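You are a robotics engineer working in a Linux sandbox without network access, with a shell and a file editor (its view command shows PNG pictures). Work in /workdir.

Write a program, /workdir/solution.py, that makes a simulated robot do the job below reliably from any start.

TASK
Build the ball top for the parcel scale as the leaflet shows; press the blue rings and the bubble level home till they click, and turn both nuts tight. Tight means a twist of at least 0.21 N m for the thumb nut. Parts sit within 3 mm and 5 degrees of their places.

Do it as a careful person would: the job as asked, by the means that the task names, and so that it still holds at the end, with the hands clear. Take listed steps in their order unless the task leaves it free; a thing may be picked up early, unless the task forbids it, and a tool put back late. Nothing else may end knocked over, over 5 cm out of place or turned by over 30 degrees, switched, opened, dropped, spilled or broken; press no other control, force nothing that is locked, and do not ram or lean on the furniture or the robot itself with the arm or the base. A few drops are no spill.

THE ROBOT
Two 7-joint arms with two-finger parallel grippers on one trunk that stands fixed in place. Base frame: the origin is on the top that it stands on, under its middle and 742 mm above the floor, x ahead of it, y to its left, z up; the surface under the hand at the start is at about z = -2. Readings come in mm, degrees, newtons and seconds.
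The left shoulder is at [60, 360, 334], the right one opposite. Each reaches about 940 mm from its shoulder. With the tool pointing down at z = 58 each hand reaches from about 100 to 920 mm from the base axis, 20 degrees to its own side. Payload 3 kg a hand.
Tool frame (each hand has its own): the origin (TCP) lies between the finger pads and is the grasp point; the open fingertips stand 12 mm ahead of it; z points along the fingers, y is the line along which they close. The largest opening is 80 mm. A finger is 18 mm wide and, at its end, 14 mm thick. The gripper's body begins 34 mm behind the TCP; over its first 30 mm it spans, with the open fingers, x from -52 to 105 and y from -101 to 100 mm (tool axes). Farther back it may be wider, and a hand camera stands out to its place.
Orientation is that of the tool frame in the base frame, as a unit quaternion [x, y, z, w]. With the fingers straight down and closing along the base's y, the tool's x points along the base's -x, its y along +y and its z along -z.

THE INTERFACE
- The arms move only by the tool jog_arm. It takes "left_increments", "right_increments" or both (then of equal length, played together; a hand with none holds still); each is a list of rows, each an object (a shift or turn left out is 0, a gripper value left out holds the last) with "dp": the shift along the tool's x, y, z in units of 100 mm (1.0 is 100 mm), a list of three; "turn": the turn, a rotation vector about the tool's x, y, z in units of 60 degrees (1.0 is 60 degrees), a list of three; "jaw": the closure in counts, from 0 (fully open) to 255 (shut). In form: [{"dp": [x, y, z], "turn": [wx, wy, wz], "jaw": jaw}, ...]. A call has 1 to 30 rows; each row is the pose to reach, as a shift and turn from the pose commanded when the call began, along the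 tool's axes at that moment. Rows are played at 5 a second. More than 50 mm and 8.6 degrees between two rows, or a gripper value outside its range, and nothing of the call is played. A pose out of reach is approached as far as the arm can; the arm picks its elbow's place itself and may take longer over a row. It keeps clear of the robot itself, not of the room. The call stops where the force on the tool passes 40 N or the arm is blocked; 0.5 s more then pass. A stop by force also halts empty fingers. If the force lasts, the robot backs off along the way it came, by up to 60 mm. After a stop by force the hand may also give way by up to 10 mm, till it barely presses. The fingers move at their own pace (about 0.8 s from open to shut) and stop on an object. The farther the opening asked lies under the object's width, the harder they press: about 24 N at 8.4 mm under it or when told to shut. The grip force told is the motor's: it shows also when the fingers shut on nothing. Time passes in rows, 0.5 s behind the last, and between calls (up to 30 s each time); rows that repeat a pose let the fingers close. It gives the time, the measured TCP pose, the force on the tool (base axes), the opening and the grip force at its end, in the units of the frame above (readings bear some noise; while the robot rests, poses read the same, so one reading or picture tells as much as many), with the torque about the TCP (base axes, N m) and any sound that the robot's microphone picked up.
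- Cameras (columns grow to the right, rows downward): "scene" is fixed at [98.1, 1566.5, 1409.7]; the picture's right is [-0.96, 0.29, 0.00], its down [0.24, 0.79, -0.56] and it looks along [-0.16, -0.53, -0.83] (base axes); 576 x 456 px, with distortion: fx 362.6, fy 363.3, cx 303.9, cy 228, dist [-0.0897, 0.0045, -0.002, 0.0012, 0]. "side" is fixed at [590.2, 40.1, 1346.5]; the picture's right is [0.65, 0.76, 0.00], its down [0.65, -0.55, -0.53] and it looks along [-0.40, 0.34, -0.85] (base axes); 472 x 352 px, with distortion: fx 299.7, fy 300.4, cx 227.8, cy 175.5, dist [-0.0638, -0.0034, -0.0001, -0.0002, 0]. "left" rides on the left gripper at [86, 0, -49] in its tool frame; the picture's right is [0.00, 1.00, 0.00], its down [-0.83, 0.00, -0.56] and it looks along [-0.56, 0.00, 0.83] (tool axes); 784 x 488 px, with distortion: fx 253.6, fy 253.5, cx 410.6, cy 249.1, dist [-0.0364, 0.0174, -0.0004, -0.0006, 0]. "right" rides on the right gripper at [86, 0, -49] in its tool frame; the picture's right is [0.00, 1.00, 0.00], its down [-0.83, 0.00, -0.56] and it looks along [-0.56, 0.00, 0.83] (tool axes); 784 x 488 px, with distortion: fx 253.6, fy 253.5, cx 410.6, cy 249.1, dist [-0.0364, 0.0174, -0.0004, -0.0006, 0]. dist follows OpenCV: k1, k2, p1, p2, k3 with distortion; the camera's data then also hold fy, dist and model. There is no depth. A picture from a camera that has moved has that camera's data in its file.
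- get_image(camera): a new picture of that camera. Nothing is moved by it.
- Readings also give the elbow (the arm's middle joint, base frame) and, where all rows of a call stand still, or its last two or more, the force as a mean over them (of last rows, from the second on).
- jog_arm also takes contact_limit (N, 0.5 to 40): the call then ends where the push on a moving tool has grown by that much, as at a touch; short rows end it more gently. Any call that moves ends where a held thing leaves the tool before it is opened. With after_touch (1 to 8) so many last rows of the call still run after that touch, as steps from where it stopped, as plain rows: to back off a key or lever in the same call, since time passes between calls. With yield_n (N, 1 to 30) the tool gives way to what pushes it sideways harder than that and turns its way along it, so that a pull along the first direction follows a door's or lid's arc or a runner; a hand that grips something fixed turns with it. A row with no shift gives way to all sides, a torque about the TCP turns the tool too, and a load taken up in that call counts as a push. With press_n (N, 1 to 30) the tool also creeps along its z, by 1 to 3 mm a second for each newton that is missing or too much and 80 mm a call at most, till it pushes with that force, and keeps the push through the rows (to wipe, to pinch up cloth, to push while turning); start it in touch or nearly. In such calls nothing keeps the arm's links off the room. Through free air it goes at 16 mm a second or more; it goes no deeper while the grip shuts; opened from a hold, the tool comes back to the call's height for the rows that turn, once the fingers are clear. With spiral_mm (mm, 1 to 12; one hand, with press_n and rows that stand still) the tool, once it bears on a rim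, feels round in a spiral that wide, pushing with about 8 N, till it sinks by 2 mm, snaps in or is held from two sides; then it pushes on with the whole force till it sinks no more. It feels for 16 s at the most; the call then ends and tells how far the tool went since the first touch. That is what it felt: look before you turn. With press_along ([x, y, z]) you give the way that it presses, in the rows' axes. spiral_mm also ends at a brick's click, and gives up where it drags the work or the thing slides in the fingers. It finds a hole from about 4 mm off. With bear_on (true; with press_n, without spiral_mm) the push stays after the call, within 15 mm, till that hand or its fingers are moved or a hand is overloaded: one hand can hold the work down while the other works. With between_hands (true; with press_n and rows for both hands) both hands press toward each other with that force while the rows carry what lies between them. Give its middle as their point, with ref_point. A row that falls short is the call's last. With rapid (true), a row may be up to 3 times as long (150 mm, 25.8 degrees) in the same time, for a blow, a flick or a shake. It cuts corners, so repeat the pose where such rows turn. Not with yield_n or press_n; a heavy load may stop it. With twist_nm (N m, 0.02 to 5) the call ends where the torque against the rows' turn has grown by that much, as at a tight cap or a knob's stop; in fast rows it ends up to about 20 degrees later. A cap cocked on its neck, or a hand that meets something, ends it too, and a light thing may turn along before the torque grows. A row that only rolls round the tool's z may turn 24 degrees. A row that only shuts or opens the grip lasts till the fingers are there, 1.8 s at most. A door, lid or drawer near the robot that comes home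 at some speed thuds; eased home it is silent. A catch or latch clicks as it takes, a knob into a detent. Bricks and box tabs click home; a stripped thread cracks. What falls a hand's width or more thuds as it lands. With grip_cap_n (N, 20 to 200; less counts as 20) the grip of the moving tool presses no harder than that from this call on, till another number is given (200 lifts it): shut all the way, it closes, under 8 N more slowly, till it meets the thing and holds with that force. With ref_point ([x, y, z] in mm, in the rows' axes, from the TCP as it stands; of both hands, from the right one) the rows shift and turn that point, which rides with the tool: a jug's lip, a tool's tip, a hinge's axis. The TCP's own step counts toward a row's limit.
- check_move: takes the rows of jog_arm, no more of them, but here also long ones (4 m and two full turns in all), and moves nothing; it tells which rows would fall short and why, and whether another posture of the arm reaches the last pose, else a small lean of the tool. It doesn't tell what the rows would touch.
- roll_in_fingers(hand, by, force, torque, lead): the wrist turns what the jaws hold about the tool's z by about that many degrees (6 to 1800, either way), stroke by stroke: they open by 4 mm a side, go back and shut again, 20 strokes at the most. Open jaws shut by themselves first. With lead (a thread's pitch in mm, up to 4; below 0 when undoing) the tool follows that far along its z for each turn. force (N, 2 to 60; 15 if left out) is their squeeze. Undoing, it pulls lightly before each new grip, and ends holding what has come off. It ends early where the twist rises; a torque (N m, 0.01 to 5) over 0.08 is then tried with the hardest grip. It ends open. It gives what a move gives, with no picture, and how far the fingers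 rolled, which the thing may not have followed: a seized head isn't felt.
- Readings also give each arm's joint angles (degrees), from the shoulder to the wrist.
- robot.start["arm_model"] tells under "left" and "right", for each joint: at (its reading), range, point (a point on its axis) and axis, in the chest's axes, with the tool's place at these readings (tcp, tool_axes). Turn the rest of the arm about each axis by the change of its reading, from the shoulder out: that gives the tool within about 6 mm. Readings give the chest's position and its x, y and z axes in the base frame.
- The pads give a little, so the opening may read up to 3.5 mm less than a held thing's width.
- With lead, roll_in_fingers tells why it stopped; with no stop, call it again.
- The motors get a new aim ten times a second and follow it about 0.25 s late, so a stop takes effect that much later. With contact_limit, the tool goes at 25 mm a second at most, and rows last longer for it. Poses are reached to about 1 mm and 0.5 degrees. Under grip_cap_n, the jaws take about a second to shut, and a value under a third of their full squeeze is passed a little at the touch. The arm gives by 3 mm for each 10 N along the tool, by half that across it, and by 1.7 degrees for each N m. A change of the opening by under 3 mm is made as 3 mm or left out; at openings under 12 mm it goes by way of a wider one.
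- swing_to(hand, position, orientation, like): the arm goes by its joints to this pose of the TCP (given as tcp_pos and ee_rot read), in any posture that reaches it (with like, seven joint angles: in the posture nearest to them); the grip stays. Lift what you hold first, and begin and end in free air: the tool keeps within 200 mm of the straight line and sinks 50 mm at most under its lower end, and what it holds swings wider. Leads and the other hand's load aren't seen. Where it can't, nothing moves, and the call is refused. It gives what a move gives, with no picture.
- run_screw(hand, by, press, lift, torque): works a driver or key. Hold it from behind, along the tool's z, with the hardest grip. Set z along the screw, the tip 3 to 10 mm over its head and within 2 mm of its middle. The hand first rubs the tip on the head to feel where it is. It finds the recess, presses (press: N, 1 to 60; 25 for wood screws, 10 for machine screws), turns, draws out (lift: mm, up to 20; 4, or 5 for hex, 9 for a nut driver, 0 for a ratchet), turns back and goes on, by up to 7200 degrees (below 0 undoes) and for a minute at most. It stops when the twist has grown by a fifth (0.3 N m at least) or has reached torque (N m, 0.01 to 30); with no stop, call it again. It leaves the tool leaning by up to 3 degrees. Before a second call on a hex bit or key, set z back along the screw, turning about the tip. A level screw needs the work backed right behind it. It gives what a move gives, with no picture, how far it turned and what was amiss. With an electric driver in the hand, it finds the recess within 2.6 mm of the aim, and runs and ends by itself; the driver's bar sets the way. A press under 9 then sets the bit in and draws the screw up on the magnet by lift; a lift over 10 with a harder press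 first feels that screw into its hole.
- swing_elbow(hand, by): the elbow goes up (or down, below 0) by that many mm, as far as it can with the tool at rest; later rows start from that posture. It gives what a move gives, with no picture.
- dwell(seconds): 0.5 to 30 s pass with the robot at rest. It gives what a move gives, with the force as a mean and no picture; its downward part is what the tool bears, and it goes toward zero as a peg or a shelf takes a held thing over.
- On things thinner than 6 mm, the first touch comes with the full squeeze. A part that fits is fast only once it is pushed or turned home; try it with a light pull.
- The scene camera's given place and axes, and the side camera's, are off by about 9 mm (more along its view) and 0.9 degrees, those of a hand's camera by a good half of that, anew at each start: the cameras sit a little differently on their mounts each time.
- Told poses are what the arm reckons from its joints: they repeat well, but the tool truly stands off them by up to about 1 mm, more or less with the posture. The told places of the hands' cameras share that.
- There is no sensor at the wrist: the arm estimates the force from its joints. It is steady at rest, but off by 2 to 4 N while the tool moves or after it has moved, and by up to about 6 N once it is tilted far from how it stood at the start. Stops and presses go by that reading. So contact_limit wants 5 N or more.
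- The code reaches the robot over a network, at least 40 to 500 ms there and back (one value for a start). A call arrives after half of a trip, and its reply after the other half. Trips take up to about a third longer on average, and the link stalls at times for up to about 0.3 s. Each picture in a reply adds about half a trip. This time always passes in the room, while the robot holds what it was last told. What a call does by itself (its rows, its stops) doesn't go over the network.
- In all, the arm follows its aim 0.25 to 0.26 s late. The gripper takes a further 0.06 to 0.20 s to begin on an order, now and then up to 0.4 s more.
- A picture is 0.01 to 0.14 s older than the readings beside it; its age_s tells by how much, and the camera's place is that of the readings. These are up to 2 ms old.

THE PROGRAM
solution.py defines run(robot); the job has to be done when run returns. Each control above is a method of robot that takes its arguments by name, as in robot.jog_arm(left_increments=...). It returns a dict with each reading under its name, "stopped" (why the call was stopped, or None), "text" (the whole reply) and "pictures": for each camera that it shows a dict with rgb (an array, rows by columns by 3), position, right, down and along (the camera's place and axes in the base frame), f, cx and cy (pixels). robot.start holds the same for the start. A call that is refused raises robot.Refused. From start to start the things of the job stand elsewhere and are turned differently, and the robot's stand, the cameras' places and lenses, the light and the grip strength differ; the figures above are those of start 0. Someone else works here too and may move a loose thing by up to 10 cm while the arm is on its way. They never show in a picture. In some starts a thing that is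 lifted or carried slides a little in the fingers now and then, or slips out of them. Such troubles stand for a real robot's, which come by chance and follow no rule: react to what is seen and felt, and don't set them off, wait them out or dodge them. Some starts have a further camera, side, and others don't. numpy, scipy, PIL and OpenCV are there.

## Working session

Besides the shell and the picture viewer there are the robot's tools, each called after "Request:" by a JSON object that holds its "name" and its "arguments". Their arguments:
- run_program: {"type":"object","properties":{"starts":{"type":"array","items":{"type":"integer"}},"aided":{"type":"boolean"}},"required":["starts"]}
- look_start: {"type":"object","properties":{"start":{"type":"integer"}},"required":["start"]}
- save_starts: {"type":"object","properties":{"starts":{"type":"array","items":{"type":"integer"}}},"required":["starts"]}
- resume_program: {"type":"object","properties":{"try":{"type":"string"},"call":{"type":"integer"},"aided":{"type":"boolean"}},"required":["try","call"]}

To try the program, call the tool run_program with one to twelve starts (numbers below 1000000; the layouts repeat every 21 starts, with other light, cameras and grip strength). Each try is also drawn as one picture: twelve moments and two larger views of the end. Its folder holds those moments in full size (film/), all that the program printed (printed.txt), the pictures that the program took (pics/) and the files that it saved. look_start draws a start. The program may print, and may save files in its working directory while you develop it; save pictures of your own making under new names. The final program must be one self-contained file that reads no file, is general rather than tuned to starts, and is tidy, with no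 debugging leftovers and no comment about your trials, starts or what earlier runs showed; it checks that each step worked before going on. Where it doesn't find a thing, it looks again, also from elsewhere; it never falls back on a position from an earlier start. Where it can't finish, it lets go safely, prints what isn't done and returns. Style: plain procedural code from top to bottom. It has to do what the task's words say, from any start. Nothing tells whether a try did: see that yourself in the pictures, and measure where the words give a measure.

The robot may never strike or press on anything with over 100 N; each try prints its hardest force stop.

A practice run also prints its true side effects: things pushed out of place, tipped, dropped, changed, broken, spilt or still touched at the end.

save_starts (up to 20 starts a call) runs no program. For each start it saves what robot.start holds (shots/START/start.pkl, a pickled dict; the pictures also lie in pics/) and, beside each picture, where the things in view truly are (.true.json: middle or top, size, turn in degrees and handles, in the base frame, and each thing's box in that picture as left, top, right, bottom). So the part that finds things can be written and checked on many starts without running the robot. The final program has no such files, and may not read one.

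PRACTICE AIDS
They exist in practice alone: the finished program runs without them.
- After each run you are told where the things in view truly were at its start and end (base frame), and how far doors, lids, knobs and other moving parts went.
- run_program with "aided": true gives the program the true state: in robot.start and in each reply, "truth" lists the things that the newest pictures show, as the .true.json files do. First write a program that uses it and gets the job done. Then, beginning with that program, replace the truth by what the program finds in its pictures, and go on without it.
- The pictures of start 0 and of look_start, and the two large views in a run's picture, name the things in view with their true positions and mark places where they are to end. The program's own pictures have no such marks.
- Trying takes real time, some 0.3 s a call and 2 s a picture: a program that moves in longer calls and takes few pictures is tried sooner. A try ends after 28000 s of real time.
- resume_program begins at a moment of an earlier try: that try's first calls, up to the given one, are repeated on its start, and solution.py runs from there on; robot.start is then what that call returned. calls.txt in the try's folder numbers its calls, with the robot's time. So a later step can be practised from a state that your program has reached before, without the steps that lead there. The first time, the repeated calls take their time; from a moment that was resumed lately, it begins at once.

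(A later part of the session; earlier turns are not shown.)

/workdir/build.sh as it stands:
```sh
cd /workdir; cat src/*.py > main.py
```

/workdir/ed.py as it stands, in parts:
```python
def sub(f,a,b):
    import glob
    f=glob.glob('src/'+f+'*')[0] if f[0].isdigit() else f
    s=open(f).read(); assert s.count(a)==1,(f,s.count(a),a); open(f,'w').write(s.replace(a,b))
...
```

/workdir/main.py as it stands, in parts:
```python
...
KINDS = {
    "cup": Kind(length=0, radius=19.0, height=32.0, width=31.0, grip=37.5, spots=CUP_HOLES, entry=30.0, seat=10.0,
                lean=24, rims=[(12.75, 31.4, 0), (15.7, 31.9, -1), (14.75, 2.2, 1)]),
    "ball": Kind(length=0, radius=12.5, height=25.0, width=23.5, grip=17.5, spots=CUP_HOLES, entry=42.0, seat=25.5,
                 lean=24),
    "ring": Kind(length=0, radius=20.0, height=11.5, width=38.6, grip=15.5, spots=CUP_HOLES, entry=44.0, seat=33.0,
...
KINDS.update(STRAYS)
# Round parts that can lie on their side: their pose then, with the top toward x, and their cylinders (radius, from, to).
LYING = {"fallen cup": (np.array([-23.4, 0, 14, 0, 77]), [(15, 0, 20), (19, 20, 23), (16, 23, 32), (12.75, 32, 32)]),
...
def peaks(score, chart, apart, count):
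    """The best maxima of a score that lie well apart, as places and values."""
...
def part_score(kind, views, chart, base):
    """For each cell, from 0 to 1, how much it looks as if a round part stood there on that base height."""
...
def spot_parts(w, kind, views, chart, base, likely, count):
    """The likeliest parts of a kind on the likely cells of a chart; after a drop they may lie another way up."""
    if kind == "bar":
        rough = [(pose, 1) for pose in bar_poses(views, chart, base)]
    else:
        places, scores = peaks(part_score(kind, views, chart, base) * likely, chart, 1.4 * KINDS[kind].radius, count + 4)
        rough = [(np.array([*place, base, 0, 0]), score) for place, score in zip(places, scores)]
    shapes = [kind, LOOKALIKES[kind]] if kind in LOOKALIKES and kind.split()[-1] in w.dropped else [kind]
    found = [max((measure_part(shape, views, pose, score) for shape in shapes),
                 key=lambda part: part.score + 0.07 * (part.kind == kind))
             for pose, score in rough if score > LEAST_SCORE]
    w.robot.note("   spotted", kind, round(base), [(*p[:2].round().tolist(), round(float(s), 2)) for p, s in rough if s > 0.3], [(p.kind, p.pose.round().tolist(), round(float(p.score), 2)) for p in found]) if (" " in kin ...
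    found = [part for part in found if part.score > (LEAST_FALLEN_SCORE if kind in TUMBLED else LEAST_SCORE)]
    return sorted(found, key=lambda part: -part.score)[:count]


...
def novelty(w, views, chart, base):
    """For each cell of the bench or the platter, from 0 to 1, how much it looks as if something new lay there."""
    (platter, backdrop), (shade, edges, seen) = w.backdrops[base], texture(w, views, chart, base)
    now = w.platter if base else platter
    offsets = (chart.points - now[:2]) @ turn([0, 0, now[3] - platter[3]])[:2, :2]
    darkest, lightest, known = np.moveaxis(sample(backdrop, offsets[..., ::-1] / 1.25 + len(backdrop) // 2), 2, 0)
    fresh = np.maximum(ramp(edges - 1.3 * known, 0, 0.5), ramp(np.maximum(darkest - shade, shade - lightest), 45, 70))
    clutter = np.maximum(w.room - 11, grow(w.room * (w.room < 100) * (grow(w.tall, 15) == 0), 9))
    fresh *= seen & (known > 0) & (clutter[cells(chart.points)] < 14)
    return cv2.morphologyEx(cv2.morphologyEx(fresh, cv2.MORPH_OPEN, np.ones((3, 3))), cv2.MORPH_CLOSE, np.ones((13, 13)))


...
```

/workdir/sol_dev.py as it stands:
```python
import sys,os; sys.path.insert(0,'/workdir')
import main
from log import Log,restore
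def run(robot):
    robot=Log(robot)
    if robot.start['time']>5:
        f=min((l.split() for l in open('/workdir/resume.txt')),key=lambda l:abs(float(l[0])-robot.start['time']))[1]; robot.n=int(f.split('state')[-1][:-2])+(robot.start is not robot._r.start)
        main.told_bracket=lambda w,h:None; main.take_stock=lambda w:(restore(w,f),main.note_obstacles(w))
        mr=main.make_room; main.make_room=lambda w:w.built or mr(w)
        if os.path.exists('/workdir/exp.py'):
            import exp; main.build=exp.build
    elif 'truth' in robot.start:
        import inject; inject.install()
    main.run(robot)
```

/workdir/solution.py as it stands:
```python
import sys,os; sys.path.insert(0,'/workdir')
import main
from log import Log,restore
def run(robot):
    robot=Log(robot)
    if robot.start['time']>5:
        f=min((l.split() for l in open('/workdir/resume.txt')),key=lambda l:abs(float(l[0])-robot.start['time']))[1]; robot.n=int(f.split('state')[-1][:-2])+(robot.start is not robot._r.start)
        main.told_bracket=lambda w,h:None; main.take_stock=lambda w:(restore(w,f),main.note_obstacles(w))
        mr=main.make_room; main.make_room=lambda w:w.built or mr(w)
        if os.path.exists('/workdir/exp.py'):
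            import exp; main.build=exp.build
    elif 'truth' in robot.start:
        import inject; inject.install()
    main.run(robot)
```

```bash
cd /workdir && cat src/80_place.py src/85_shift.py
```

```text
# ---------------------------------------------------------------- setting in

def see_held(w, hold, view):
    """Measures anew how the part lies in the fingers, where it may have slid, and masks it in the picture.

    A ball's outline is too faint to tell its distance, so it is only looked for across the line of sight.
    """
    expected, bar = held_pose(hold, view.tool), hold.kind == "bar"
    shifts = shift_grid(5, 0.5, 8) @ turn([0, 0, expected[3]]).T
    if hold.kind == "ball":
        shifts = shift_grid(0, 0, 5)[:, 2:] * unit(np.cross(view.tool[0] - camera_pose(view)[0], view.tool[1][:, 1]))
    pose, fit = likeliest_shift(hold.kind, [view], expected, shifts, 0.5 if hold.kind == "ball" else 3)
    if fit > 0.2:
        if hold.kind != "ball":
            pose = fit_part(hold.kind, [view], pose, (2, 1, 2, 0.01 + 0.3 * bar, 0.01 + bar), (3 + 3 * bar, 2))[0]
        vars(hold).update(vars(make_hold(hold.kind, hold.hand, pose, view.tool)))
        note_load(w, hold)
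    w.robot.note("   held", hold.kind, round(fit, 2), (pose - expected)[:3] @ pose_axes(expected), (pose - expected)[3:])
    ahead = w.load[hold.hand][w.load[hold.hand][:, 0] < CAMERA_IN_TOOL[0] + 30]
    corners = project(view, view.tool[0] + ahead @ view.tool[1].T).clip(-2000, 3000)
    cv2.fillConvexPoly(view.clear, cv2.convexHull(np.rint(corners).astype(np.int32)), 0)


def track_platter(w, views):
    """Measures the platter's pose anew, also if someone has moved it; gives how far it has moved, or None."""
    pose, share = fit_platter(w, views, w.platter, (3, 3, 1, 2, 0.001))
    w.robot.note("   platter", round(share, 2), pose[:4] - w.platter[:4])
    if share < (0.4 if np.abs(pose[:4] - w.platter[:4]).max() < 2 else 0.55):
        pose = spot_platter(w, views[0], 0.6, 3)
        if pose is None:
            return None
    moved = np.abs(pose[:4] - w.platter[:4]).max()
    w.platter, w.bench = pose, pose[2] - PLATTER_TOP
    if moved > 3:
        note_obstacles(w)
    return moved


def bring_over(w, hold, spot):
    """Carries a part to just above its spot and lines it up by eye; tells whether that worked."""
    hand, entry = hold.hand, KINDS[hold.kind].entry
    for _ in range(3):
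        plan = plan_setting(w, hold, spot)
        if not plan or not swing(w, hand, plan.joints):
            return False
        for go, height in ((move, 18), (steer, 10), (steer, 4)):
            if height > 4:
                view = take_picture(w, hand)
                see_held(w, hold, view)
                moved = track_platter(w, [view])
                if moved is None:
                    return False
                if moved > 8:
                    break
            place, axes = tool_for(hold, on_platter(w, spot, entry + height), w.platter[3] + plan.yaw)
            if not go(w, hand, place, axes, speed=3 * height + 10) or not holding(w, hold):
                return False
        else:
            w.robot.note("   off", (held_pose(hold, pose_of(w, hand))[:3] - on_platter(w, spot, entry)) @ pose_axes(held_pose(hold, pose_of(w, hand))))
            return True
    return False


def push_till_click(w, hand, lowest):
    """Pushes down from a touch, harder step by step, till it clicks or the hand has slid down to the lowest height."""
    for _ in range(10):
        if w.clicked or pose_of(w, hand)[0][2] < lowest or not shift_by(w, hand, -1.9 * UP, speed=5):
            break


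def lower(w, hold, lowest):
    """Lowers a held part, on past passing touches, till its base is that low or it rests; gives how low it got."""
    for _ in range(4):
        before = base_height(w, hold)
        if before < lowest + 1 or feel_down(w, hold.hand, before - lowest) or base_height(w, hold) > before - 1.5:
            break
    w.robot.note("   base", round(base_height(w, hold), 1))
    return base_height(w, hold)


def insert(w, hold):
    """Lowers a lined-up part into its place, feeling for the way in where it catches; tells whether it went in."""
    lowest = release_height(hold)
    inside = lowest + (8 if hold.kind in ("cup", "nut") else 4)
    for reach in (3, 4, 3, None):
        if lower(w, hold, lowest) < inside or w.clicked:
            return holding(w, hold)
        if not reach or hold.kind == "ball" or not holding(w, hold):
            break
        play(w, hold.hand, [{}] * 8, press_n=4, spiral_mm=reach, press_along=(-hold.axes[:, 2]).tolist())
        if base_height(w, hold) < inside + 1.4 * (hold.kind == "nut"):
            return holding(w, hold)
    return False


def press_home(w, hand, kind, spot):
    """Presses on a ring or the level with the fingertips, unless it sits too high; tells whether it clicked."""
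    axes = tool_axes(heading(-w.aim[hand][1][:, 0]))
    top = on_platter(w, spot, KINDS[kind].seat + KINDS[kind].height + FINGERTIP)
    move(w, hand, top + 16 * UP, axes, speed=60)
    set_opening(w, hand, 25 if kind == "ring" else 0)
    steer(w, hand, top + 8 * UP, axes, speed=30)
    feel_down(w, hand, 12, speed=5)
    if pose_of(w, hand)[0][2] < top[2] + 4.5:
        push_till_click(w, hand, top[2] - 3)
    w.robot.note("   fingertips", w.clicked, pose_of(w, hand)[0] - top)
    move(w, hand, top + HOVER * UP, axes, speed=100)
    return w.clicked


def roll_room(w, hand):
    """How far the tool can roll about its axis from here, backward and forward."""
    (place, axes), room = w.aim[hand], []
    for way in (-1, 1):
        joints, angle = joints_of(w, hand), 0
        while angle < 360:
            rolled = axes @ turn([0, 0, way * (angle + 10)])
            joints, reached = solve_joints(hand, joints, place, rolled, 4)
            spare = np.minimum(joints - JOINT_RANGE[0], JOINT_RANGE[1] - joints)[0]
            if (not reached or (spare < [3, 3, 3, 2, 3, 3, 20]).any()
                    or arm_gap(w, hand, joints, joints_of(w, OTHER[hand]), JOG_MARGIN) < 7
                    or hand_room(w, place[None], rolled[None], hand_outline(NUT_OPENING)[FINGER_POINTS:]) < 2):
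                break
            angle += 10
        room.append(angle)
    return room


def roll(w, hand, angle, step=22.0, sink=0.0, **options):
    """Rolls the tool about its axis, clockwise from above, by a step a row."""
    count = min(int(abs(angle) / step) + 1, 30)
    return play(w, hand, [{"dp": [0, 0, sink * k / count / 100], "turn": [0, 0, angle * k / count / 60]}
                          for k in range(1, count + 1)], **options)


def start_thread(w, hold, angle):
    """Turns a nut about its own axis, however it lies in the fingers, with a light push."""
    turns = np.linspace(0, -angle * hold.axes[:, 2], int(angle / 8) + 2)[1:]
    shifts = [hold.offset - turn(vector) @ hold.offset - hold.axes[:, 2] for vector in turns]
    play(w, hold.hand, [{"dp": (shift / 100).tolist(), "turn": (vector / 60).tolist()}
                        for shift, vector in zip(shifts, turns)], twist_nm=0.4)


def stroke(w, hand, angle, step, limit):
    """Turns the gripped nut and lets go; tells whether it resisted with the limit or let the fingers slip."""
    roll(w, hand, angle, step, twist_nm=limit)
    resisted, loaded = "torque grew" in w.reading["text"], w.reading[hand + "_moment"][2]
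    set_opening(w, hand, NUT_OPENING)
    w.robot.note("   stroke", angle, resisted, round(loaded - w.reading[hand + "_moment"][2], 2))
    return resisted or abs(loaded - w.reading[hand + "_moment"][2]) > 1.2 * TIGHT


def tighten(w, hold):
    """Runs a nut down its stud stroke by stroke till it is tight; tells whether it is."""
    hand, nut = hold.hand, KINDS["nut"]
    home = np.append(held_pose(hold, pose_of(w, hand))[:2], w.bench + nut.seat + nut.grip)
    turned = min(roll_room(w, hand)[1], 160)
    start_thread(w, hold, turned)
    set_opening(w, hand, NUT_OPENING)
    while turned < 11 * 360:
        move(w, hand, home + max(5 - turned / 360, -0.5) * UP, tool_axes(heading(-w.aim[hand][1][:, 0])))
        roll(w, hand, -(roll_room(w, hand)[0] // 30 * 30 or 20))
        angle = max(roll_room(w, hand)[1], 20)
        if grip(w, hand) < nut.width - 4:
            break
        if stroke(w, hand, angle, 22, 1.4 * TIGHT) and turned > 3.5 * 360:
            roll(w, hand, -min(roll_room(w, hand)[0], 60))
            grip(w, hand)
            if stroke(w, hand, 30, 3, 1.7 * TIGHT):
                return True
        turned += angle
    return False


def bulge(view, pose):
    """By how much the middle of a ball's place outshines what is round it; the flat floor of an empty cup doesn't."""
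    chart = make_chart(pose, 10, 0.5)
    grey, distance = flatten(view, chart, pose[2] + GLINT_HEIGHT)[0].mean(2), np.hypot(*(chart.points - pose[:2]).T)
    return grey[distance < 6].max() / (np.percentile(grey[(distance > 7.5) & (distance < 9)], 90) + 1) - 1


def in_place(w, kind, spot, views):
    """Whether the pictures show a part of that kind on its spot."""
    pose = seat_pose(w, kind, spot)
    if not views:
        return False
    if kind == "ball":
        score = np.median([bulge(view, pose) for view in views])
    elif kind == "bar":
        score = likeliest_shift(kind, views, pose, shift_grid(2, 2, 0), 3)[1]
    else:
        score = max(part_score(kind, views, make_chart(pose, 30, 1.25), pose[2] + rise)[20:29, 20:29].max()
                    for rise in ((0, 4, 8) if kind == "nut" else (0,)))
    w.robot.note("   check", kind, spot, round(score, 2))
    return score > 0.42


def make_fast(w, kind, spot):
    """Presses home or tightens a part that already lies on its spot; tells whether it is fast."""
    if kind != "nut" and (kind not in CLICKING or w.clicked):
        return True
    plan = plain_setting(w, kind, spot)
    if not plan or not approach(w, plan):
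        return False
    track_platter(w, [take_picture(w, plan.hand)])
    if kind in CLICKING:
        return press_home(w, plan.hand, kind, spot)
    move(w, plan.hand, plan.place + 7 * UP, speed=16, contact_limit=8)
    grip(w, plan.hand)
    tight = holding(w, plan.hold) and tighten(w, plan.hold)
    let_go(w, plan.hand, NUT_OPENING)
    withdraw(w, plan)
    return tight


def set_in(w, hold, spot):
    """Puts a held part in its place, makes it fast and lets go; tells whether that felt and looks right."""
    hand, kind, w.clicked = hold.hand, KINDS[hold.kind], False
    if not bring_over(w, hold, spot):
        return False
    done = insert(w, hold)
    if done:
        w.robot.note("   in", (held_pose(hold, pose_of(w, hand))[:3] - on_platter(w, spot, 0)) @ pose_axes(held_pose(hold, pose_of(w, hand))))
        if hold.kind in CLICKING:
            push_till_click(w, hand, pose_of(w, hand)[0][2] - base_height(w, hold) + kind.seat - 0.7)
        if hold.kind == "nut":
            done = tighten(w, hold)
        let_go(w, hand, kind.width + 9)
    shift_by(w, hand, (kind.entry + HOVER - base_height(w, hold)) * UP, speed=100 if done else 50)
    if not done:
        return False
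    view = take_picture(w, hand)
    track_platter(w, [view])
    return make_fast(w, hold.kind, spot) if hold.kind in CLICKING else in_place(w, hold.kind, spot, [view])


# ---------------------------------------------------------------- making room round the platter

def awkwardness(w, shifts):
    """For each shift of the platter, by how much its spots lie out of easy reach and its studs too near the robot."""
    spots = np.array([on_platter(w, spot)[:2] for spot in STUDS + [BAR_SPOT] + CUP_HOLES])[:, None] + shifts
    radii = np.array([np.linalg.norm(spots - shoulder(hand)[:2], axis=2) for hand in SIDE])
    crowding = np.maximum(250 - radii.min(0), 185 - np.linalg.norm(spots, axis=2))[:3]
    return np.maximum(335 - radii, radii - 770).min(0).clip(0).sum(0) + 2 * crowding.clip(0).sum(0)


def swept(w, points, shift, margin):
    """Which of the points on the bench the platter passes over in a straight shift."""
    return np.any([platter_footprint(w, points - step, margin) for step in np.linspace(0, shift, 25)[1:]], 0)


def in_the_way(w, shift):
    return [part for part in w.parts
            if swept(w, (part.pose[:3] + part_outline(part.kind) @ pose_axes(part.pose).T)[:, :2], shift, 6).any()]


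def plan_shift(w):
    """The shift of the platter that is most worth its trouble; it may be none at all."""
    shifts = make_chart(np.zeros(2), 320, 10).points.reshape(-1, 2)
    costs = awkwardness(w, shifts) + np.linalg.norm(shifts, axis=1) / 10
    barred = map_points()[(w.room > 0) | (np.abs(map_points() @ w.wall[0] - w.front + 30) < CELL)]
    barred = barred[platter_footprint(w, barred, 340) & ~platter_footprint(w, barred, 10)]
    least, best = awkwardness(w, np.zeros((1, 2)))[0] - 60, np.zeros(2)
    for k in np.argsort(costs):
        if costs[k] < least and not swept(w, barred, shifts[k], 8).any():
            cost = costs[k] + sum(25 if part.kind in ("ball", "bar") else 12 for part in in_the_way(w, shifts[k]))
            if cost < least:
                least, best = cost, shifts[k]
    return best


def slide_plans(w, shift):
    """The ways in which a hand, with its fingers in two of the holes, can take the platter through a shift."""
    for hand, pair, way, pitch in product(SIDE, HANDLES, (1, -1), (0, 12, -12, 24, -24)):
        first, second = (on_platter(w, spot, PLATTER_TOP + 20) for spot in pair[::way])
        axes = tool_axes(heading(second - first) + 90, pitch)[None]
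        place = (first + second) / 2 - axes[:, :, 2] * [4, 4, 0]
        cost = abs(pitch) / 6 + sum(cramp(w, place + share * shift, axes, WEB_OPENING) for share in (0.5, 1))
        plan = best_pose(w, hand, place, axes, cost, WEB_OPENING, HOVER)
        if plan:
            joints = plan.joints[None]
            for _ in range(4):
                joints, cost = rate_postures(w, hand, joints, np.linspace(0, shift / 4, 5)[1:], 1)
                plan.cost += cost[0] / 2
            if plan.cost < COLLISION:
                yield plan


def slide_platter(w, shift):
    """Puts the fingers into two holes of the platter and slides it over the bench."""
    plan = min(slide_plans(w, shift), key=lambda option: option.cost, default=None)
    if not plan or not approach(w, plan):
        return
    hand, before = plan.hand, w.platter[:3]
    moved = track_platter(w, [take_picture(w, hand)])
    if moved is None or moved > 4:
        return
    steer(w, hand, plan.place + w.platter[:3] - before, plan.axes, speed=60)
    if feel_down(w, hand, 20, speed=6, force=10) and grip(w, hand) > 55:
        start = pose_of(w, hand)[0]
        shift_by(w, hand, shift, speed=40)
        w.platter[:2] += (pose_of(w, hand)[0] - start)[:2]
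    let_go(w, hand, plan.opening)
    shift_by(w, hand, LIFT * UP, speed=60)
    track_platter(w, [take_picture(w, hand)])
    note_obstacles(w)
```

```bash
cd /workdir && cat src/90_run.py; cat strip.py; cat sm.py; cat ed.py; cat t85.py
```

```text
# ---------------------------------------------------------------- the job

def new_world(robot):
    w = SimpleNamespace(robot=robot, reading=robot.start, bench=-4.0, random=np.random.default_rng(0),
                        mount={hand: np.zeros(6) for hand in SIDE}, load={hand: np.zeros((0, 3)) for hand in SIDE},
                        clicked=False, built=[], parts=[], misses=[], dropped=set(), backdrops={}, wall=None,
                        rest_inward=0, tall=np.zeros(MAP_SHAPE, np.float32), reserved=np.zeros(MAP_SHAPE, bool))
    w.aim = {hand: pose_of(w, hand) for hand in SIDE}
    w.dead_ends = {hand: [] for hand in SIDE}
    w.bracket = {hand: told_bracket(w, hand) for hand in SIDE}
    return w


def take_stock(w):
    """Surveys the bench, and takes the platter and the parts out of the room's map, since they will move."""
    views = survey(w)
    list_parts(w, views, w.platter, 540)
    for base in (0, PLATTER_TOP):
        note_backdrop(w, views, base)
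    points = map_points()
    w.front = min(pose[:2] @ w.wall[0] for pose in [w.platter] + [part.pose for part in w.parts])
    covered = np.any([platter_footprint(w, points, 10)] + [footprint(p.kind, p.pose, points, 8) for p in w.parts], 0)
    w.room[((w.room < 3.5) | covered) & (w.tall == 0) & (w.room < WALL_HEIGHT)] = 0
    count, labels = cv2.connectedComponents(np.uint8(w.room > 0))
    sizes = np.bincount(labels[grow(np.uint8(covered), 24) == 0], minlength=count)
    w.room[(sizes[labels] < 4) & (w.room < 45)] = 0
    note_obstacles(w)


def look_about(w, middle, reach=260.0):
    """Finds the platter and the loose parts round a place anew; gives the pictures."""
    hand, bearing = w.main, heading(middle[:3] - shoulder(w.main))
    use_hand(w, hand)
    set_opening(w, hand, 80)
    views = [look_at(w, hand, middle, 290, bearing + yaw, slant)
             for yaw, slant in ((0, 4), (-70, 22), (-25, 26), (25, 26), (70, 22))]
    views = list(filter(None, views))
    if views:
        track_platter(w, views)
        list_parts(w, views, middle, reach)
        note_obstacles(w)
    w.robot.note("   looked about", len(views), [k for k in KINDS if missing(w, k)], [(p.kind, *p.pose[:3].round().tolist(), round(float(p.score), 2)) for p in w.parts if p.score < 0.7 or p.pose[2] > 10])
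    return views


def make_stray(w, part):
    """From now on reckons a round part to lie any way up."""
    kind = part.kind.split()[-1]
    if part.kind in LYING:
        middle = placed(line(0 * UP, KINDS[kind].height * UP, 1), LYING[part.kind][0])
        part.pose = np.append(placed(middle, part.pose)[0, 0, :2], part.pose[2:])
    if kind != "bar":
        part.kind = "stray " + kind
        w.dropped.add(kind)


def choose_part(w, kind, spot):
    """The grasp of the part of a kind that is easiest to get, or None; the resting arm may have to turn for it.

    A part that lies on the platter goes first, since it may be in the way.
    """
    best, parts = None, [part for part in w.parts if part.kind.endswith(kind)]
    parts.sort(key=lambda part: (part.pose[2] < w.bench + 20, -part.score))
    for part in parts:
        if part.kind in LYING and misses(w, part) > 1:
            make_stray(w, part)
    for bearing in (0, 45, None):
        w.rest_inward = bearing
        for part in parts if bearing is None or plain_setting(w, kind, spot) else ():
            grasp = None if best and best.cost < 5 else choose_grasp(w, part, spot)
            if grasp:
                grasp.cost += 12 * misses(w, part) - 22 * (part.pose[2] > w.bench + 20)
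                best = grasp if not best or grasp.cost < best.cost else best
        if best:
            break
    return best


def search_bench(w):
    """Finds the platter and all the loose parts anew."""
    use_hand(w, w.main)
    set_opening(w, w.main, 80)
    views = look_closely(w)
    if views:
        track_platter(w, views[3:] + views[:3])
        list_parts(w, views, w.platter, WHOLE_BENCH)
        note_obstacles(w)
    w.robot.note("   looked everywhere", len(views), [k for k in KINDS if missing(w, k)], [(p.kind, *p.pose[:3].round().tolist(), round(float(p.score), 2)) for p in w.parts if p.score < 0.7 or p.pose[2] > 10])


def fetch(w, grasp, spot):
    """Picks up a part and sets it in, or else puts it where it is easier to take; tells whether it is in."""
    kind = grasp.part.kind.split()[-1]
    w.robot.note("STEP", grasp.part.kind.replace("stray ", "S").replace("fallen ", "F").replace("upturned ", "U"), spot, grasp.part.pose[:3], grasp.hand, round(grasp.cost, 1), grasp.direct, grasp.opening, "pitch", round(np.degrees(np.arcsin(grasp.axes[2, 0]))), *grasp.dbg)
    if not approach(w, grasp):
        return False
    hold = pick_up(w, grasp.part, grasp)
    w.misses.append(grasp.part.pose[:3])
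    if hold and hold.kind == kind and grasp.direct and set_in(w, hold, spot):
        return True
    if hold and hold.kind in LYING and abs(hold.axes[0, 2]) > 0.1:
        reckon_upright(w, hold)
    if hold and hold.kind not in (kind, *LYING, *STRAYS):
        hold = hand_over(w, hold, kind)
    if hold and holding(w, hold):
        setting = plain_setting(w, kind, spot)
        if any(holding(w, hold) and put_down(w, hold, setting.hand if setting else w.main) for _ in range(3)):
            if grasp.direct or hold.kind in STRAYS:
                look_about(w, w.platter if grasp.direct else w.parts[-1].pose)
            return False
        if holding(w, hold):
            raise Unfinished(f"there is no way on with the {kind}")
    w.robot.note("FAILED")
    if not hold or len(w.load[hold.hand]):
        w.dropped.add(kind)
        w.load = {hand: np.zeros((0, 3)) for hand in SIDE}
        look_about(w, pose_of(w, hold.hand)[0] if hold else grasp.part.pose)
    return False


def move_aside(w, part):
    """Puts a loose part on a free patch of the bench; tells whether there was a way to try that."""
    grasp = choose_grasp(w, part, None)
    if grasp:
        fetch(w, grasp, KINDS[part.kind.split()[-1]].spots[0])
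    return bool(grasp)


def free_part(w, kind):
    """Moves a loose part that crowds one of that kind, or else that one by any grip; tells whether there was a way."""
    for part in [part for part in w.parts if part.kind.endswith(kind)]:
        crowding = [other for other in w.parts if other is not part
                    and footprint(other.kind, other.pose, part.pose[:2], KINDS[kind].radius + 30)]
        if any(move_aside(w, other) for other in crowding):
            return True
        make_stray(w, part)
        if move_aside(w, part):
            return True
    return False


def doubt_parts(w, kind):
    """Counts the parts of a kind as missed, so that others are looked for; tells whether any were still trusted."""
    trusted = [part.pose[:3] for part in w.parts if part.kind.endswith(kind) and misses(w, part) < 2]
    w.misses += 2 * trusted
    return bool(trusted)


def make_room(w):
    """Slides the platter to where the hands can get at all its spots, after moving the loose parts out of its way."""
    for _ in range(9):
        shift = plan_shift(w)
        blockers = in_the_way(w, shift)
        w.robot.note("SHIFT", shift, [(p.kind, p.pose[:2].round()) for p in blockers], awkwardness(w, np.array([0 * shift, shift])).round())
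        if not shift.any():
            break
        w.reserved = swept(w, map_points(), shift, 45)
        if not blockers:
            slide_platter(w, np.append(shift, 0))
        elif not any(move_aside(w, part) for part in blockers):
            break
    w.reserved[:] = False


def build_step(w, kind, spot):
    """Gets one part in. While one of its kind is missing, that may lie on this very spot, or anywhere on the bench."""
    w.dead_ends, w.clicked = {hand: [] for hand in SIDE}, False
    for _ in range(14):
        if missing(w, kind) and in_place(w, kind, spot, look_about(w, w.platter)):
            if make_fast(w, kind, spot):
                return
            if kind in CLICKING:
                askew = np.append(on_platter(w, spot, max(KINDS[kind].seat + 4, PLATTER_TOP)), [0, 0])
                w.dropped.add(kind)
                move_aside(w, SimpleNamespace(kind="stray " + kind, pose=askew))
        else:
            if missing(w, kind):
                w.dropped.add(kind)
                search_bench(w)
            grasp = choose_part(w, kind, spot)
            if not (grasp or any(w.dead_ends.values()) or free_part(w, kind) or doubt_parts(w, kind)):
                raise Unfinished(f"no {kind} is in sight and in reach")
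            if not grasp:
                w.dead_ends = {hand: [] for hand in SIDE}
            elif fetch(w, grasp, spot):
                return
    raise Unfinished(f"the {kind} wouldn't go in")


def build(w):
    w.robot.save(w)
    make_room(w)
    for kind in KINDS:
        for spot in KINDS[kind].spots:
            if not any(part.kind == kind and part.spot == spot for part in w.built):
                w.robot.save(w)
                build_step(w, kind, spot)
                w.built.append(SimpleNamespace(kind=kind, spot=spot))
        w.parts = [part for part in w.parts if not part.kind.endswith(kind)]


def stand_clear(w):
    """Sets down what a hand still holds, right where it is, and takes the arms away."""
    for hand in SIDE:
        if len(w.load[hand]):
            place = w.aim[hand][0]
            feel_down(w, hand, place[2] - w.bench)
            let_go(w, hand, w.reading[hand + "_opening"] + 9)
            move(w, hand, place, speed=80)
        park(w, hand)


def run(robot):
    w = new_world(robot)
    try:
        take_stock(w)
        build(w)
        print("The ball top is built.")
    except (Unfinished, robot.Refused) as reason:
        lacking = {kind: len(KINDS[kind].spots) - sum(part.kind == kind for part in w.built) for kind in KINDS}
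        print(f"Not finished: {reason}. Not fitted:", ", ".join(f"{n} x {kind}" for kind, n in lacking.items() if n))
    stand_clear(w)
"""dev: main.py without its debugging lines -> final.py"""
import re
s=open('main.py').read()
s=s.replace('w.dbg, depth, normal =','_, depth, normal =')
s='\n'.join(l for l in s.split('\n') if not re.match(r'\s*(w\.robot\.(note|save)\(|best\.dbg\b)',l))
assert 'dbg' not in s and '.note(' not in s
compile(s,'final','exec'); open('final.py','w').write(s)
for i,l in enumerate(s.split('\n'),1):
    if len(l)>120: print(i,len(l),l.strip()[:70])
print(s.count('\n'),'lines')
"""sm.py NNN... : one-glance summary of runs"""
import sys,glob,re,numpy as np
for a in sys.argv[1:]:
  for d in sorted(glob.glob(f'runs/{a}*')):
    o=[]; st=[]
    for l in open(d+'/log.txt'):
        t=l.split(); n=t[0]
        if n=='STEP': m=re.search(r'\] (\w)\w+ ([-\d.]+) (\w+) \S+ pitch (\S+)',l); o.append('|'+t[1][:2]+('R' if m[1]=='r' else '')+(m[4] if m[4]!='0' else '')+('~' if m[3]=='False' else ''))
        elif n=='FAILED': o.append(f' FAIL@{last}')
        elif n=='check': o.append(f'({t[-1]})' if t[-1][-1]!=')' and float(t[-1])<.6 else '')
        elif n=='looked': o.append(' look'+t[1][0])
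        elif n=='fingertips': o.append(' tips'+t[1][0])
        elif n=='stroke':
            st.append(int(t[1]))
            if t[2]=='True' or abs(float(t[3]))>.25: o.append(f' {sum(st)}:{t[2][0]}{t[3]}')
        elif n=='held':
            v=np.array(re.findall(r'-?[\d.]+',l)[1:],float)
            if np.abs(v).max()>2: o.append(f' held{v.round().astype(int)}')
        elif n.isdigit():
            last=n
            if 'left the tool' in l: o.append(f' SLIP@{n}')
            if 'thud' in l: o.append(f' THUD@{n}')
            if 'spira=' in l: o.append('s')
            if 'out of reach' in l: o.append(f' SHORT@{n}')
            if 'passed' in l or 'blocked' in l: o.append(f' HIT@{n}')
        elif n not in('saved','spotted','platter','seen','off','in','base'): o.append(' '+' '.join(t[:3]))
        if n=='STEP': st=[]
    print(d[5:],re.sub(' +',' ',''.join(o)))
def sub(f,a,b):
    import glob
    f=glob.glob('src/'+f+'*')[0] if f[0].isdigit() else f
    s=open(f).read(); assert s.count(a)==1,(f,s.count(a),a); open(f,'w').write(s.replace(a,b))
def fun(f,name,text):
    "replace a whole function"
    import glob,re
    f=glob.glob('src/'+f+'*')[0]; s=open(f).read(); m=re.search(r'^def '+name+r'\(.*?(?=^\n\n\S|\Z)',s,re.S|re.M); assert m,name
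    open(f,'w').write(s[:m.start()]+text.lstrip('\n')+s[m.end():] if text else s[:m.start()-2]+s[m.end():])
from t83 import *
import os
def prep(d,n=None):
    sv,out=sets(d); w=state(d,n)
    if not w.backdrops:
        if not os.path.exists(d+'/bd.pkl'):
            w0=state(d,min(int(f.split('state')[-1][:-2]) for f in glob.glob(d+'/state*.z')))
            V=[v for v in (pic(d,i,w0)[1] for i in sv) if camera_pose(v)[0][2]<450]
            for b in (0,30): note_backdrop(w0,V,b)
            pickle.dump(w0.backdrops,open(d+'/bd.pkl','wb'))
        w.backdrops=pickle.load(open(d+'/bd.pkl','rb'))
    return w
def after(d,k):
    n,p,ids=sets(d)[1][k]; w=prep(d,n); w.robot.note=print
    L=open(d+'/log.txt').read().split('\n'); i=[i for i,l in enumerate(L) if l.startswith(f'{n} ')][0]; s=[l for l in L[:i] if l.startswith('STEP')][-1]
    home=np.array(s[s.index('[')+1:s.index(']')].split(),float); kind=s.split()[1].lstrip('FUS'); w.dropped={kind}
    near=min((q for q in w.parts if q.kind.endswith(kind)),key=lambda q:np.linalg.norm(q.pose[:3]-home)); w.parts=[q for q in w.parts if q is not near]
    vs=[pic(d,i,w)[1] for i in ids]; t=time.time(); list_parts(w,vs,p,260); note_obstacles(w)
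    print('==',d,round(time.time()-t),[(q.kind,q.pose.round().tolist(),round(float(q.score),2)) for q in w.parts if q.kind.endswith(kind)])
    return w,kind
if __name__=='__main__':
  for d,k in [('049_start135',-1),('049_start133',-1),('044_start126',-1),('040_start33',-1),('040_start23',-1),('044_start131',0)]: after('runs/'+d,k)
```

```bash
cd /workdir && sh build.sh; python strip.py; diff solution.py sol_dev.py && echo same; ls exp.py 2>/dev/null; cat log.py; python -m pyflakes final.py 2>&1 | head
```

```text
114 121 # Round parts that can lie on their side: their pose then, with the to
1267 121 places, scores = peaks(part_score(kind, views, chart, base) * likely, 
1309 121 return cv2.morphologyEx(cv2.morphologyEx(fresh, cv2.MORPH_OPEN, np.one
2268 lines
same
"""dev: logging proxy round the robot; saves views with readings"""
import numpy as np, pickle, time
np.set_printoptions(precision=1,suppress=True,linewidth=200)
class Log:
    def __init__(s,robot):
        s._r=robot; s.Refused=robot.Refused; s.start=robot.start
        if 'left_tcp_pos' not in s.start: s.start=robot.dwell(seconds=.5)
        s.last=s.start; s.f=open('log.txt','w'); s.n=0; s.t0=time.time(); s.meta=[]
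    def note(s,*a): print(*a,file=s.f,flush=True)
    def save(s,w):
        import zlib
        d={k:v for k,v in w.__dict__.items() if k not in('robot','hand_maps','arm_map')}; d['reading']={k:v for k,v in w.reading.items() if k!='pictures'}
        open(f'state{s.n}.z','wb').write(zlib.compress(pickle.dumps(d),1)); s.note('saved',s.n)
    def __getattr__(s,name):
        def call(**kw):
            s.n+=1
            h=kw.get('hand') or kw.get('camera') or ('left' if 'left_increments' in kw else 'right')
            try: r=getattr(s._r,name)(**kw)
            except s.Refused as e: s.n-=1; s.note(s.n,name,h,'REFUSED',e,np.array(kw.get('position',0)),np.array(kw.get('like',0))); raise
            if name=='get_image':
                p=r['pictures'][h]
                s.meta.append(dict(n=s.n,hand=h,pic={k:v for k,v in p.items() if k!='rgb'},reading={k:v for k,v in s.last.items() if k.startswith(('left_','right_'))},truth=r.get('truth')))
                pickle.dump(s.meta,open('meta.pkl','wb')); s.note(s.n,'pic',len(s.meta)-1,h)
            elif h+'_tcp_pos' in r:
                s.last=r
                extra=[l.replace('the commanded pose','cp').replace('the force on the tool','F')[:110] for l in r['text'].split('\n') if not l.startswith(('left_','right_','chest','time','head','left joints','right joints','stops so far'))]
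                s.note(s.n,f"{r['time']:.0f}s/{time.time()-s.t0:.0f}",name[:5],h[0],*[f'{k[:5]}={v}' for k,v in kw.items() if isinstance(v,(int,float))],np.array(r[h+'_tcp_pos']),'F',np.array(r[h+'_wrist_force']).round().astype(int),'Mz',r[h+'_moment'][2],'op',r[h+'_opening'],'q',np.round(r[h+'_joint angles']).astype(int),
                       ('dq %.0f'%np.abs(np.array(kw['like'])-r[h+'_joint angles']).max()) if 'like' in kw else '',*extra)
            return r
        return call
def restore(w,f,keep=('reading',)):
    import zlib
    w.__dict__.update({k:v for k,v in pickle.loads(zlib.decompress(open(f,'rb').read())).items() if k not in keep})
python3.13: No module named pyflakes
```

```bash
cd /workdir && cp -r src src_bak9 && python - <<'E'
from ed import *
sub('00','# Round parts that can lie on their side: their pose then, with the top toward x, and their cylinders (radius, from, to).','# Round parts that can lie on their side: their pose then, with the top toward x, and cylinders (radius, from, to).')
sub('60','''        places, scores = peaks(part_score(kind, views, chart, base) * likely, chart, 1.4 * KINDS[kind].radius, count + 4)
''','''        score = part_score(kind, views, chart, base) * likely
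        places, scores = peaks(score, chart, 1.4 * KINDS[kind].radius, count + 4)
''')
sub('60','''    return cv2.morphologyEx(cv2.morphologyEx(fresh, cv2.MORPH_OPEN, np.ones((3, 3))), cv2.MORPH_CLOSE, np.ones((13, 13)))
''','''    fresh = cv2.morphologyEx(fresh, cv2.MORPH_OPEN, np.ones((3, 3)))
    return cv2.morphologyEx(fresh, cv2.MORPH_CLOSE, np.ones((13, 13)))
''')
E
sh build.sh; python strip.py
```

```text
2270 lines
```

Request:
{"name": "run_program", "arguments": {"starts": [138,139,140,141,142,143]}}

```text
start 138: the program ran to its end; ended at 1121 s after 599 calls; force stops 1, the hardest at 40 N; side effects: none; picture: runs/052_start138/film.png
truly, at the start (base frame, mm): ball top platter middle [392.0, 577.0, 29.0], turned -100.0 degrees; ball cup middle [273.0, 834.0, 12.0], turned -144.0 degrees; steel ball middle [207.0, 723.0, 8.0], turned -119.0 degrees; ball cup middle [383.0, 799.0, 12.0], turned -23.0 degrees; steel ball middle [213.0, 492.0, 8.0], turned -38.0 degrees; ball cup middle [494.0, 888.0, 12.0], turned -116.0 degrees; steel ball middle [595.0, 535.0, 8.0], turned 56.0 degrees; ball cup middle [456.0, 738.0, 12.0], turned 134.0 degrees; steel ball middle [563.0, 473.0, 8.0], turned 99.0 degrees; ball cup middle [181.0, 622.0, 12.0], turned -139.0 degrees; steel ball middle [573.0, 255.0, 8.0], turned -67.0 degrees; stop bar middle [569.0, 741.0, 9.0], turned -94.0 degrees; retaining ring middle [233.0, 326.0, 1.0], turned -122.0 degrees; retaining ring middle [259.0, 620.0, 1.0], turned 34.0 degrees; retaining ring middle [235.0, 416.0, 1.0], turned 23.0 degrees; retaining ring middle [402.0, 292.0, 1.0], turned 48.0 degrees
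truly, at the end (base frame, mm): ball top platter middle [392.0, 577.0, 29.0], turned -101.0 degrees; ball cup middle [327.0, 508.0, 22.0], turned -114.0 degrees; steel ball middle [426.0, 652.0, 34.0], turned -171.0 degrees; ball cup middle [426.0, 651.0, 22.0], turned 81.0 degrees; steel ball middle [356.0, 665.0, 34.0], turned 35.0 degrees; steel ball middle [327.0, 508.0, 34.0], turned -85.0 degrees; steel ball middle [397.0, 495.0, 34.0], turned 59.0 degrees; ball cup middle [397.0, 495.0, 22.0], turned 60.0 degrees; steel ball middle [384.0, 579.0, 34.0], turned -61.0 degrees; stop bar middle [461.0, 564.0, 39.0], turned -101.0 degrees; retaining ring middle [327.0, 508.0, 35.0], turned -54.0 degrees; retaining ring middle [426.0, 651.0, 35.0], turned 67.0 degrees; retaining ring middle [356.0, 665.0, 35.0], turned -86.0 degrees; retaining ring middle [397.0, 495.0, 35.0], turned 18.0 degrees; retaining ring middle [384.0, 579.0, 35.0], turned -109.0 degrees; bubble level middle [330.0, 588.0, 26.0], turned -112.0 degrees
The ball top is built.

start 139: the program ran to its end; ended at 1083 s after 606 calls; force stops 0; side effects: none; picture: runs/052_start139/film.png
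truly, at the start (base frame, mm): ball top platter middle [343.0, 33.0, 30.0], turned -99.0 degrees; ball cup middle [316.0, 307.0, 12.0], turned -40.0 degrees; steel ball middle [240.0, 153.0, 9.0], turned -51.0 degrees; ball cup middle [238.0, 299.0, 12.0], turned 160.0 degrees; steel ball middle [437.0, 245.0, 9.0], turned 163.0 degrees; ball cup middle [168.0, -25.0, 12.0], turned -105.0 degrees; ball cup middle [371.0, 198.0, 12.0], turned 133.0 degrees; steel ball middle [466.0, -248.0, 9.0], turned 127.0 degrees; ball cup middle [308.0, 371.0, 12.0], turned -12.0 degrees; steel ball middle [434.0, -179.0, 15.0], turned 78.0 degrees; stop bar middle [544.0, 184.0, 9.0], turned -100.0 degrees; retaining ring middle [177.0, -100.0, 2.0], turned 34.0 degrees; retaining ring middle [121.0, -198.0, 2.0], turned 164.0 degrees; retaining ring middle [301.0, -156.0, 2.0], turned 68.0 degrees; retaining ring middle [230.0, -193.0, 2.0], turned -21.0 degrees; retaining ring middle [317.0, -241.0, 2.0], turned 48.0 degrees
truly, at the end (base frame, mm): ball top platter middle [342.0, 33.0, 30.0], turned -99.0 degrees; ball cup middle [349.0, -49.0, 22.0], turned 10.0 degrees; steel ball middle [278.0, -38.0, 35.0], turned 5.0 degrees; ball cup middle [278.0, -37.0, 22.0], turned -115.0 degrees; steel ball middle [304.0, 121.0, 35.0], turned 166.0 degrees; ball cup middle [375.0, 109.0, 22.0], turned 105.0 degrees; steel ball middle [334.0, 35.0, 35.0], turned 74.0 degrees; ball cup middle [334.0, 35.0, 22.0], turned 87.0 degrees; steel ball middle [348.0, -49.0, 35.0], turned 82.0 degrees; ball cup middle [304.0, 121.0, 22.0], turned -101.0 degrees; steel ball middle [375.0, 109.0, 35.0], turned -125.0 degrees; stop bar middle [411.0, 21.0, 39.0], turned -100.0 degrees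; retaining ring middle [304.0, 121.0, 35.0], turned 83.0 degrees; retaining ring middle [278.0, -37.0, 35.0], turned -162.0 degrees; retaining ring middle [349.0, -49.0, 35.0], turned -1.0 degrees; retaining ring middle [375.0, 109.0, 35.0], turned 120.0 degrees
The ball top is built.

start 140: the program ran to its end; ended at 1005 s after 637 calls; force stops 0; side effects: none; picture: runs/052_start140/film.png
truly, at the start (base frame, mm): ball top platter middle [338.0, 203.0, 28.0], turned -101.0 degrees; ball cup middle [254.0, 491.0, 10.0], turned -44.0 degrees; steel ball middle [361.0, 412.0, 7.0], turned -112.0 degrees; ball cup middle [426.0, 466.0, 10.0], turned 160.0 degrees; steel ball middle [433.0, -60.0, 7.0], turned 149.0 degrees; ball cup middle [428.0, 533.0, 10.0], turned 74.0 degrees; steel ball middle [486.0, 224.0, 13.0], turned 160.0 degrees; ball cup middle [478.0, 395.0, 10.0], turned -99.0 degrees; ball cup middle [503.0, 515.0, 10.0], turned 25.0 degrees; steel ball middle [484.0, 167.0, 16.0], turned -24.0 degrees; stop bar middle [554.0, 410.0, 7.0], turned -96.0 degrees; retaining ring middle [249.0, 35.0, 0.0], turned 54.0 degrees; retaining ring middle [217.0, -30.0, 0.0], turned 131.0 degrees; retaining ring middle [159.0, 45.0, 0.0], turned 21.0 degrees; retaining ring middle [204.0, 274.0, 0.0], turned -155.0 degrees; retaining ring middle [320.0, 6.0, 0.0], turned 94.0 degrees
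truly, at the end (base frame, mm): ball top platter middle [338.0, 203.0, 28.0], turned -101.0 degrees; ball cup middle [271.0, 134.0, 20.0], turned 64.0 degrees; steel ball middle [271.0, 134.0, 33.0], turned -22.0 degrees; ball cup middle [342.0, 120.0, 20.0], turned 51.0 degrees; steel ball middle [330.0, 204.0, 33.0], turned -133.0 degrees; ball cup middle [330.0, 204.0, 20.0], turned -32.0 degrees; steel ball middle [372.0, 277.0, 33.0], turned -166.0 degrees; ball cup middle [303.0, 292.0, 20.0], turned 49.0 degrees; steel ball middle [342.0, 120.0, 33.0], turned -176.0 degrees; steel ball middle [302.0, 292.0, 33.0], turned 116.0 degrees; stop bar middle [407.0, 189.0, 37.0], turned -101.0 degrees; retaining ring middle [330.0, 204.0, 33.0], turned 62.0 degrees; retaining ring middle [342.0, 120.0, 33.0], turned -171.0 degrees; retaining ring middle [303.0, 292.0, 33.0], turned -70.0 degrees; retaining ring middle [271.0, 134.0, 33.0], turned -105.0 degrees; retaining ring middle [373.0, 277.0, 33.0], turned 159.0 degrees
The ball top is built.

start 141: the program ran to its end; ended at 1034 s after 634 calls; force stops 0; side effects: none; picture: runs/052_start141/film.png
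truly, at the start (base frame, mm): ball top platter middle [491.0, 444.0, 31.0], turned -120.0 degrees; ball cup middle [412.0, 698.0, 14.0], turned 72.0 degrees; steel ball middle [694.0, 638.0, 10.0], turned 142.0 degrees; ball cup middle [451.0, 817.0, 14.0], turned -48.0 degrees; steel ball middle [663.0, 360.0, 10.0], turned 151.0 degrees; ball cup middle [647.0, 679.0, 14.0], turned -149.0 degrees; steel ball middle [437.0, 228.0, 10.0], turned 89.0 degrees; ball cup middle [580.0, 688.0, 14.0], turned -32.0 degrees; steel ball middle [476.0, 31.0, 10.0], turned -4.0 degrees; ball cup middle [654.0, 563.0, 14.0], turned 164.0 degrees; steel ball middle [287.0, 228.0, 10.0], turned -25.0 degrees; stop bar middle [728.0, 573.0, 11.0], turned -116.0 degrees; retaining ring middle [308.0, 423.0, 4.0], turned -160.0 degrees; retaining ring middle [210.0, 241.0, 4.0], turned 28.0 degrees; retaining ring middle [384.0, 565.0, 4.0], turned 10.0 degrees; retaining ring middle [611.0, 48.0, 4.0], turned -130.0 degrees
truly, at the end (base frame, mm): ball top platter middle [491.0, 444.0, 31.0], turned -121.0 degrees; ball cup middle [468.0, 365.0, 24.0], turned -87.0 degrees; steel ball middle [468.0, 365.0, 36.0], turned 84.0 degrees; ball cup middle [488.0, 540.0, 24.0], turned -25.0 degrees; steel ball middle [405.0, 402.0, 36.0], turned 86.0 degrees; ball cup middle [550.0, 503.0, 24.0], turned -109.0 degrees; steel ball middle [550.0, 503.0, 36.0], turned -81.0 degrees; ball cup middle [405.0, 402.0, 24.0], turned 109.0 degrees; ball cup middle [485.0, 448.0, 24.0], turned 119.0 degrees; steel ball middle [485.0, 448.0, 36.0], turned -116.0 degrees; stop bar middle [552.0, 409.0, 41.0], turned -120.0 degrees; retaining ring middle [485.0, 448.0, 37.0], turned 49.0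 degrees; retaining ring middle [488.0, 540.0, 37.0], turned -72.0 degrees; retaining ring middle [550.0, 503.0, 37.0], turned 165.0 degrees; retaining ring middle [405.0, 402.0, 37.0], turned 73.0 degrees; retaining ring middle [468.0, 365.0, 37.0], turned 66.0 degrees
The ball top is built.

start 142: the program ran to its end; ended at 1377 s after 810 calls; force stops 0; side effects: none; picture: runs/052_start142/film.png
truly, at the start (base frame, mm): ball top platter middle [329.0, 298.0, 31.0], turned -90.0 degrees; ball cup middle [209.0, 483.0, 13.0], turned 95.0 degrees; steel ball middle [416.0, 518.0, 10.0], turned 82.0 degrees; ball cup middle [293.0, 557.0, 13.0], turned -155.0 degrees; steel ball middle [502.0, 205.0, 10.0], turned 96.0 degrees; ball cup middle [201.0, 636.0, 13.0], turned -165.0 degrees; steel ball middle [465.0, 325.0, 16.0], turned -35.0 degrees; ball cup middle [362.0, 565.0, 13.0], turned -104.0 degrees; steel ball middle [314.0, 102.0, 10.0], turned -13.0 degrees; ball cup middle [554.0, 573.0, 13.0], turned 57.0 degrees; steel ball middle [310.0, 51.0, 10.0], turned -6.0 degrees; stop bar middle [459.0, 478.0, 10.0], turned -93.0 degrees; retaining ring middle [117.0, 216.0, 3.0], turned -87.0 degrees; retaining ring middle [257.0, 22.0, 3.0], turned 170.0 degrees; retaining ring middle [114.0, 29.0, 3.0], turned -26.0 degrees; retaining ring middle [409.0, -1.0, 3.0], turned 161.0 degrees
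truly, at the end (base frame, mm): ball top platter middle [328.0, 299.0, 31.0], turned -90.0 degrees; steel ball middle [277.0, 379.0, 36.0], turned 152.0 degrees; ball cup middle [320.0, 300.0, 23.0], turned 155.0 degrees; steel ball middle [277.0, 219.0, 36.0], turned -60.0 degrees; ball cup middle [276.0, 378.0, 23.0], turned 46.0 degrees; steel ball middle [348.0, 378.0, 36.0], turned 16.0 degrees; steel ball middle [320.0, 299.0, 36.0], turned 29.0 degrees; ball cup middle [348.0, 379.0, 23.0], turned 141.0 degrees; steel ball middle [348.0, 218.0, 36.0], turned 65.0 degrees; stop bar middle [398.0, 298.0, 40.0], turned -90.0 degrees; retaining ring middle [276.0, 219.0, 36.0], turned 33.0 degrees; retaining ring middle [348.0, 219.0, 36.0], turned 150.0 degrees; retaining ring middle [276.0, 378.0, 36.0], turned -117.0 degrees; retaining ring middle [348.0, 379.0, 36.0], turned -8.0 degrees; retaining ring middle [320.0, 300.0, 36.0], turned -104.0 degrees; bubble level middle [265.0, 299.0, 27.0], turned 44.0 degrees
The ball top is built.

start 143: the program ran to its end; ended at 1068 s after 600 calls; force stops 0; side effects: none; picture: runs/052_start143/film.png
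truly, at the start (base frame, mm): ball top platter middle [334.0, 94.0, 25.0], turned -101.0 degrees; ball cup middle [375.0, 366.0, 7.0], turned 133.0 degrees; steel ball middle [437.0, -97.0, 10.0], turned 156.0 degrees; ball cup middle [426.0, 257.0, 7.0], turned 144.0 degrees; steel ball middle [533.0, 1.0, 4.0], turned 82.0 degrees; ball cup middle [166.0, 209.0, 7.0], turned 18.0 degrees; steel ball middle [459.0, -222.0, 4.0], turned -109.0 degrees; ball cup middle [225.0, 326.0, 7.0], turned 3.0 degrees; steel ball middle [214.0, -74.0, 4.0], turned 175.0 degrees; ball cup middle [356.0, 272.0, 7.0], turned 170.0 degrees; steel ball middle [460.0, -174.0, 4.0], turned -131.0 degrees; stop bar middle [539.0, 260.0, 4.0], turned -114.0 degrees; retaining ring middle [179.0, 103.0, -3.0], turned -140.0 degrees; retaining ring middle [122.0, -19.0, -3.0], turned -133.0 degrees; retaining ring middle [193.0, -163.0, -3.0], turned 174.0 degrees; retaining ring middle [96.0, -153.0, -3.0], turned -105.0 degrees
truly, at the end (base frame, mm): ball top platter middle [333.0, 94.0, 25.0], turned -101.0 degrees; steel ball middle [368.0, 169.0, 30.0], turned 155.0 degrees; ball cup middle [337.0, 12.0, 17.0], turned 54.0 degrees; steel ball middle [266.0, 26.0, 30.0], turned -47.0 degrees; ball cup middle [298.0, 182.0, 17.0], turned 17.0 degrees; steel ball middle [325.0, 95.0, 30.0], turned -172.0 degrees; ball cup middle [266.0, 26.0, 17.0], turned 84.0 degrees; steel ball middle [337.0, 12.0, 30.0], turned 160.0 degrees; steel ball middle [298.0, 182.0, 30.0], turned 165.0 degrees; stop bar middle [401.0, 81.0, 34.0], turned 79.0 degrees; retaining ring middle [368.0, 169.0, 30.0], turned -151.0 degrees; retaining ring middle [266.0, 26.0, 30.0], turned -105.0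 degrees; retaining ring middle [337.0, 12.0, 30.0], turned 124.0 degrees; retaining ring middle [298.0, 182.0, 30.0], turned -130.0 degrees; retaining ring middle [325.0, 95.0, 30.0], turned -4.0 degrees; bubble level middle [271.0, 106.0, 21.0], turned 178.0 degrees
The ball top is built.
```

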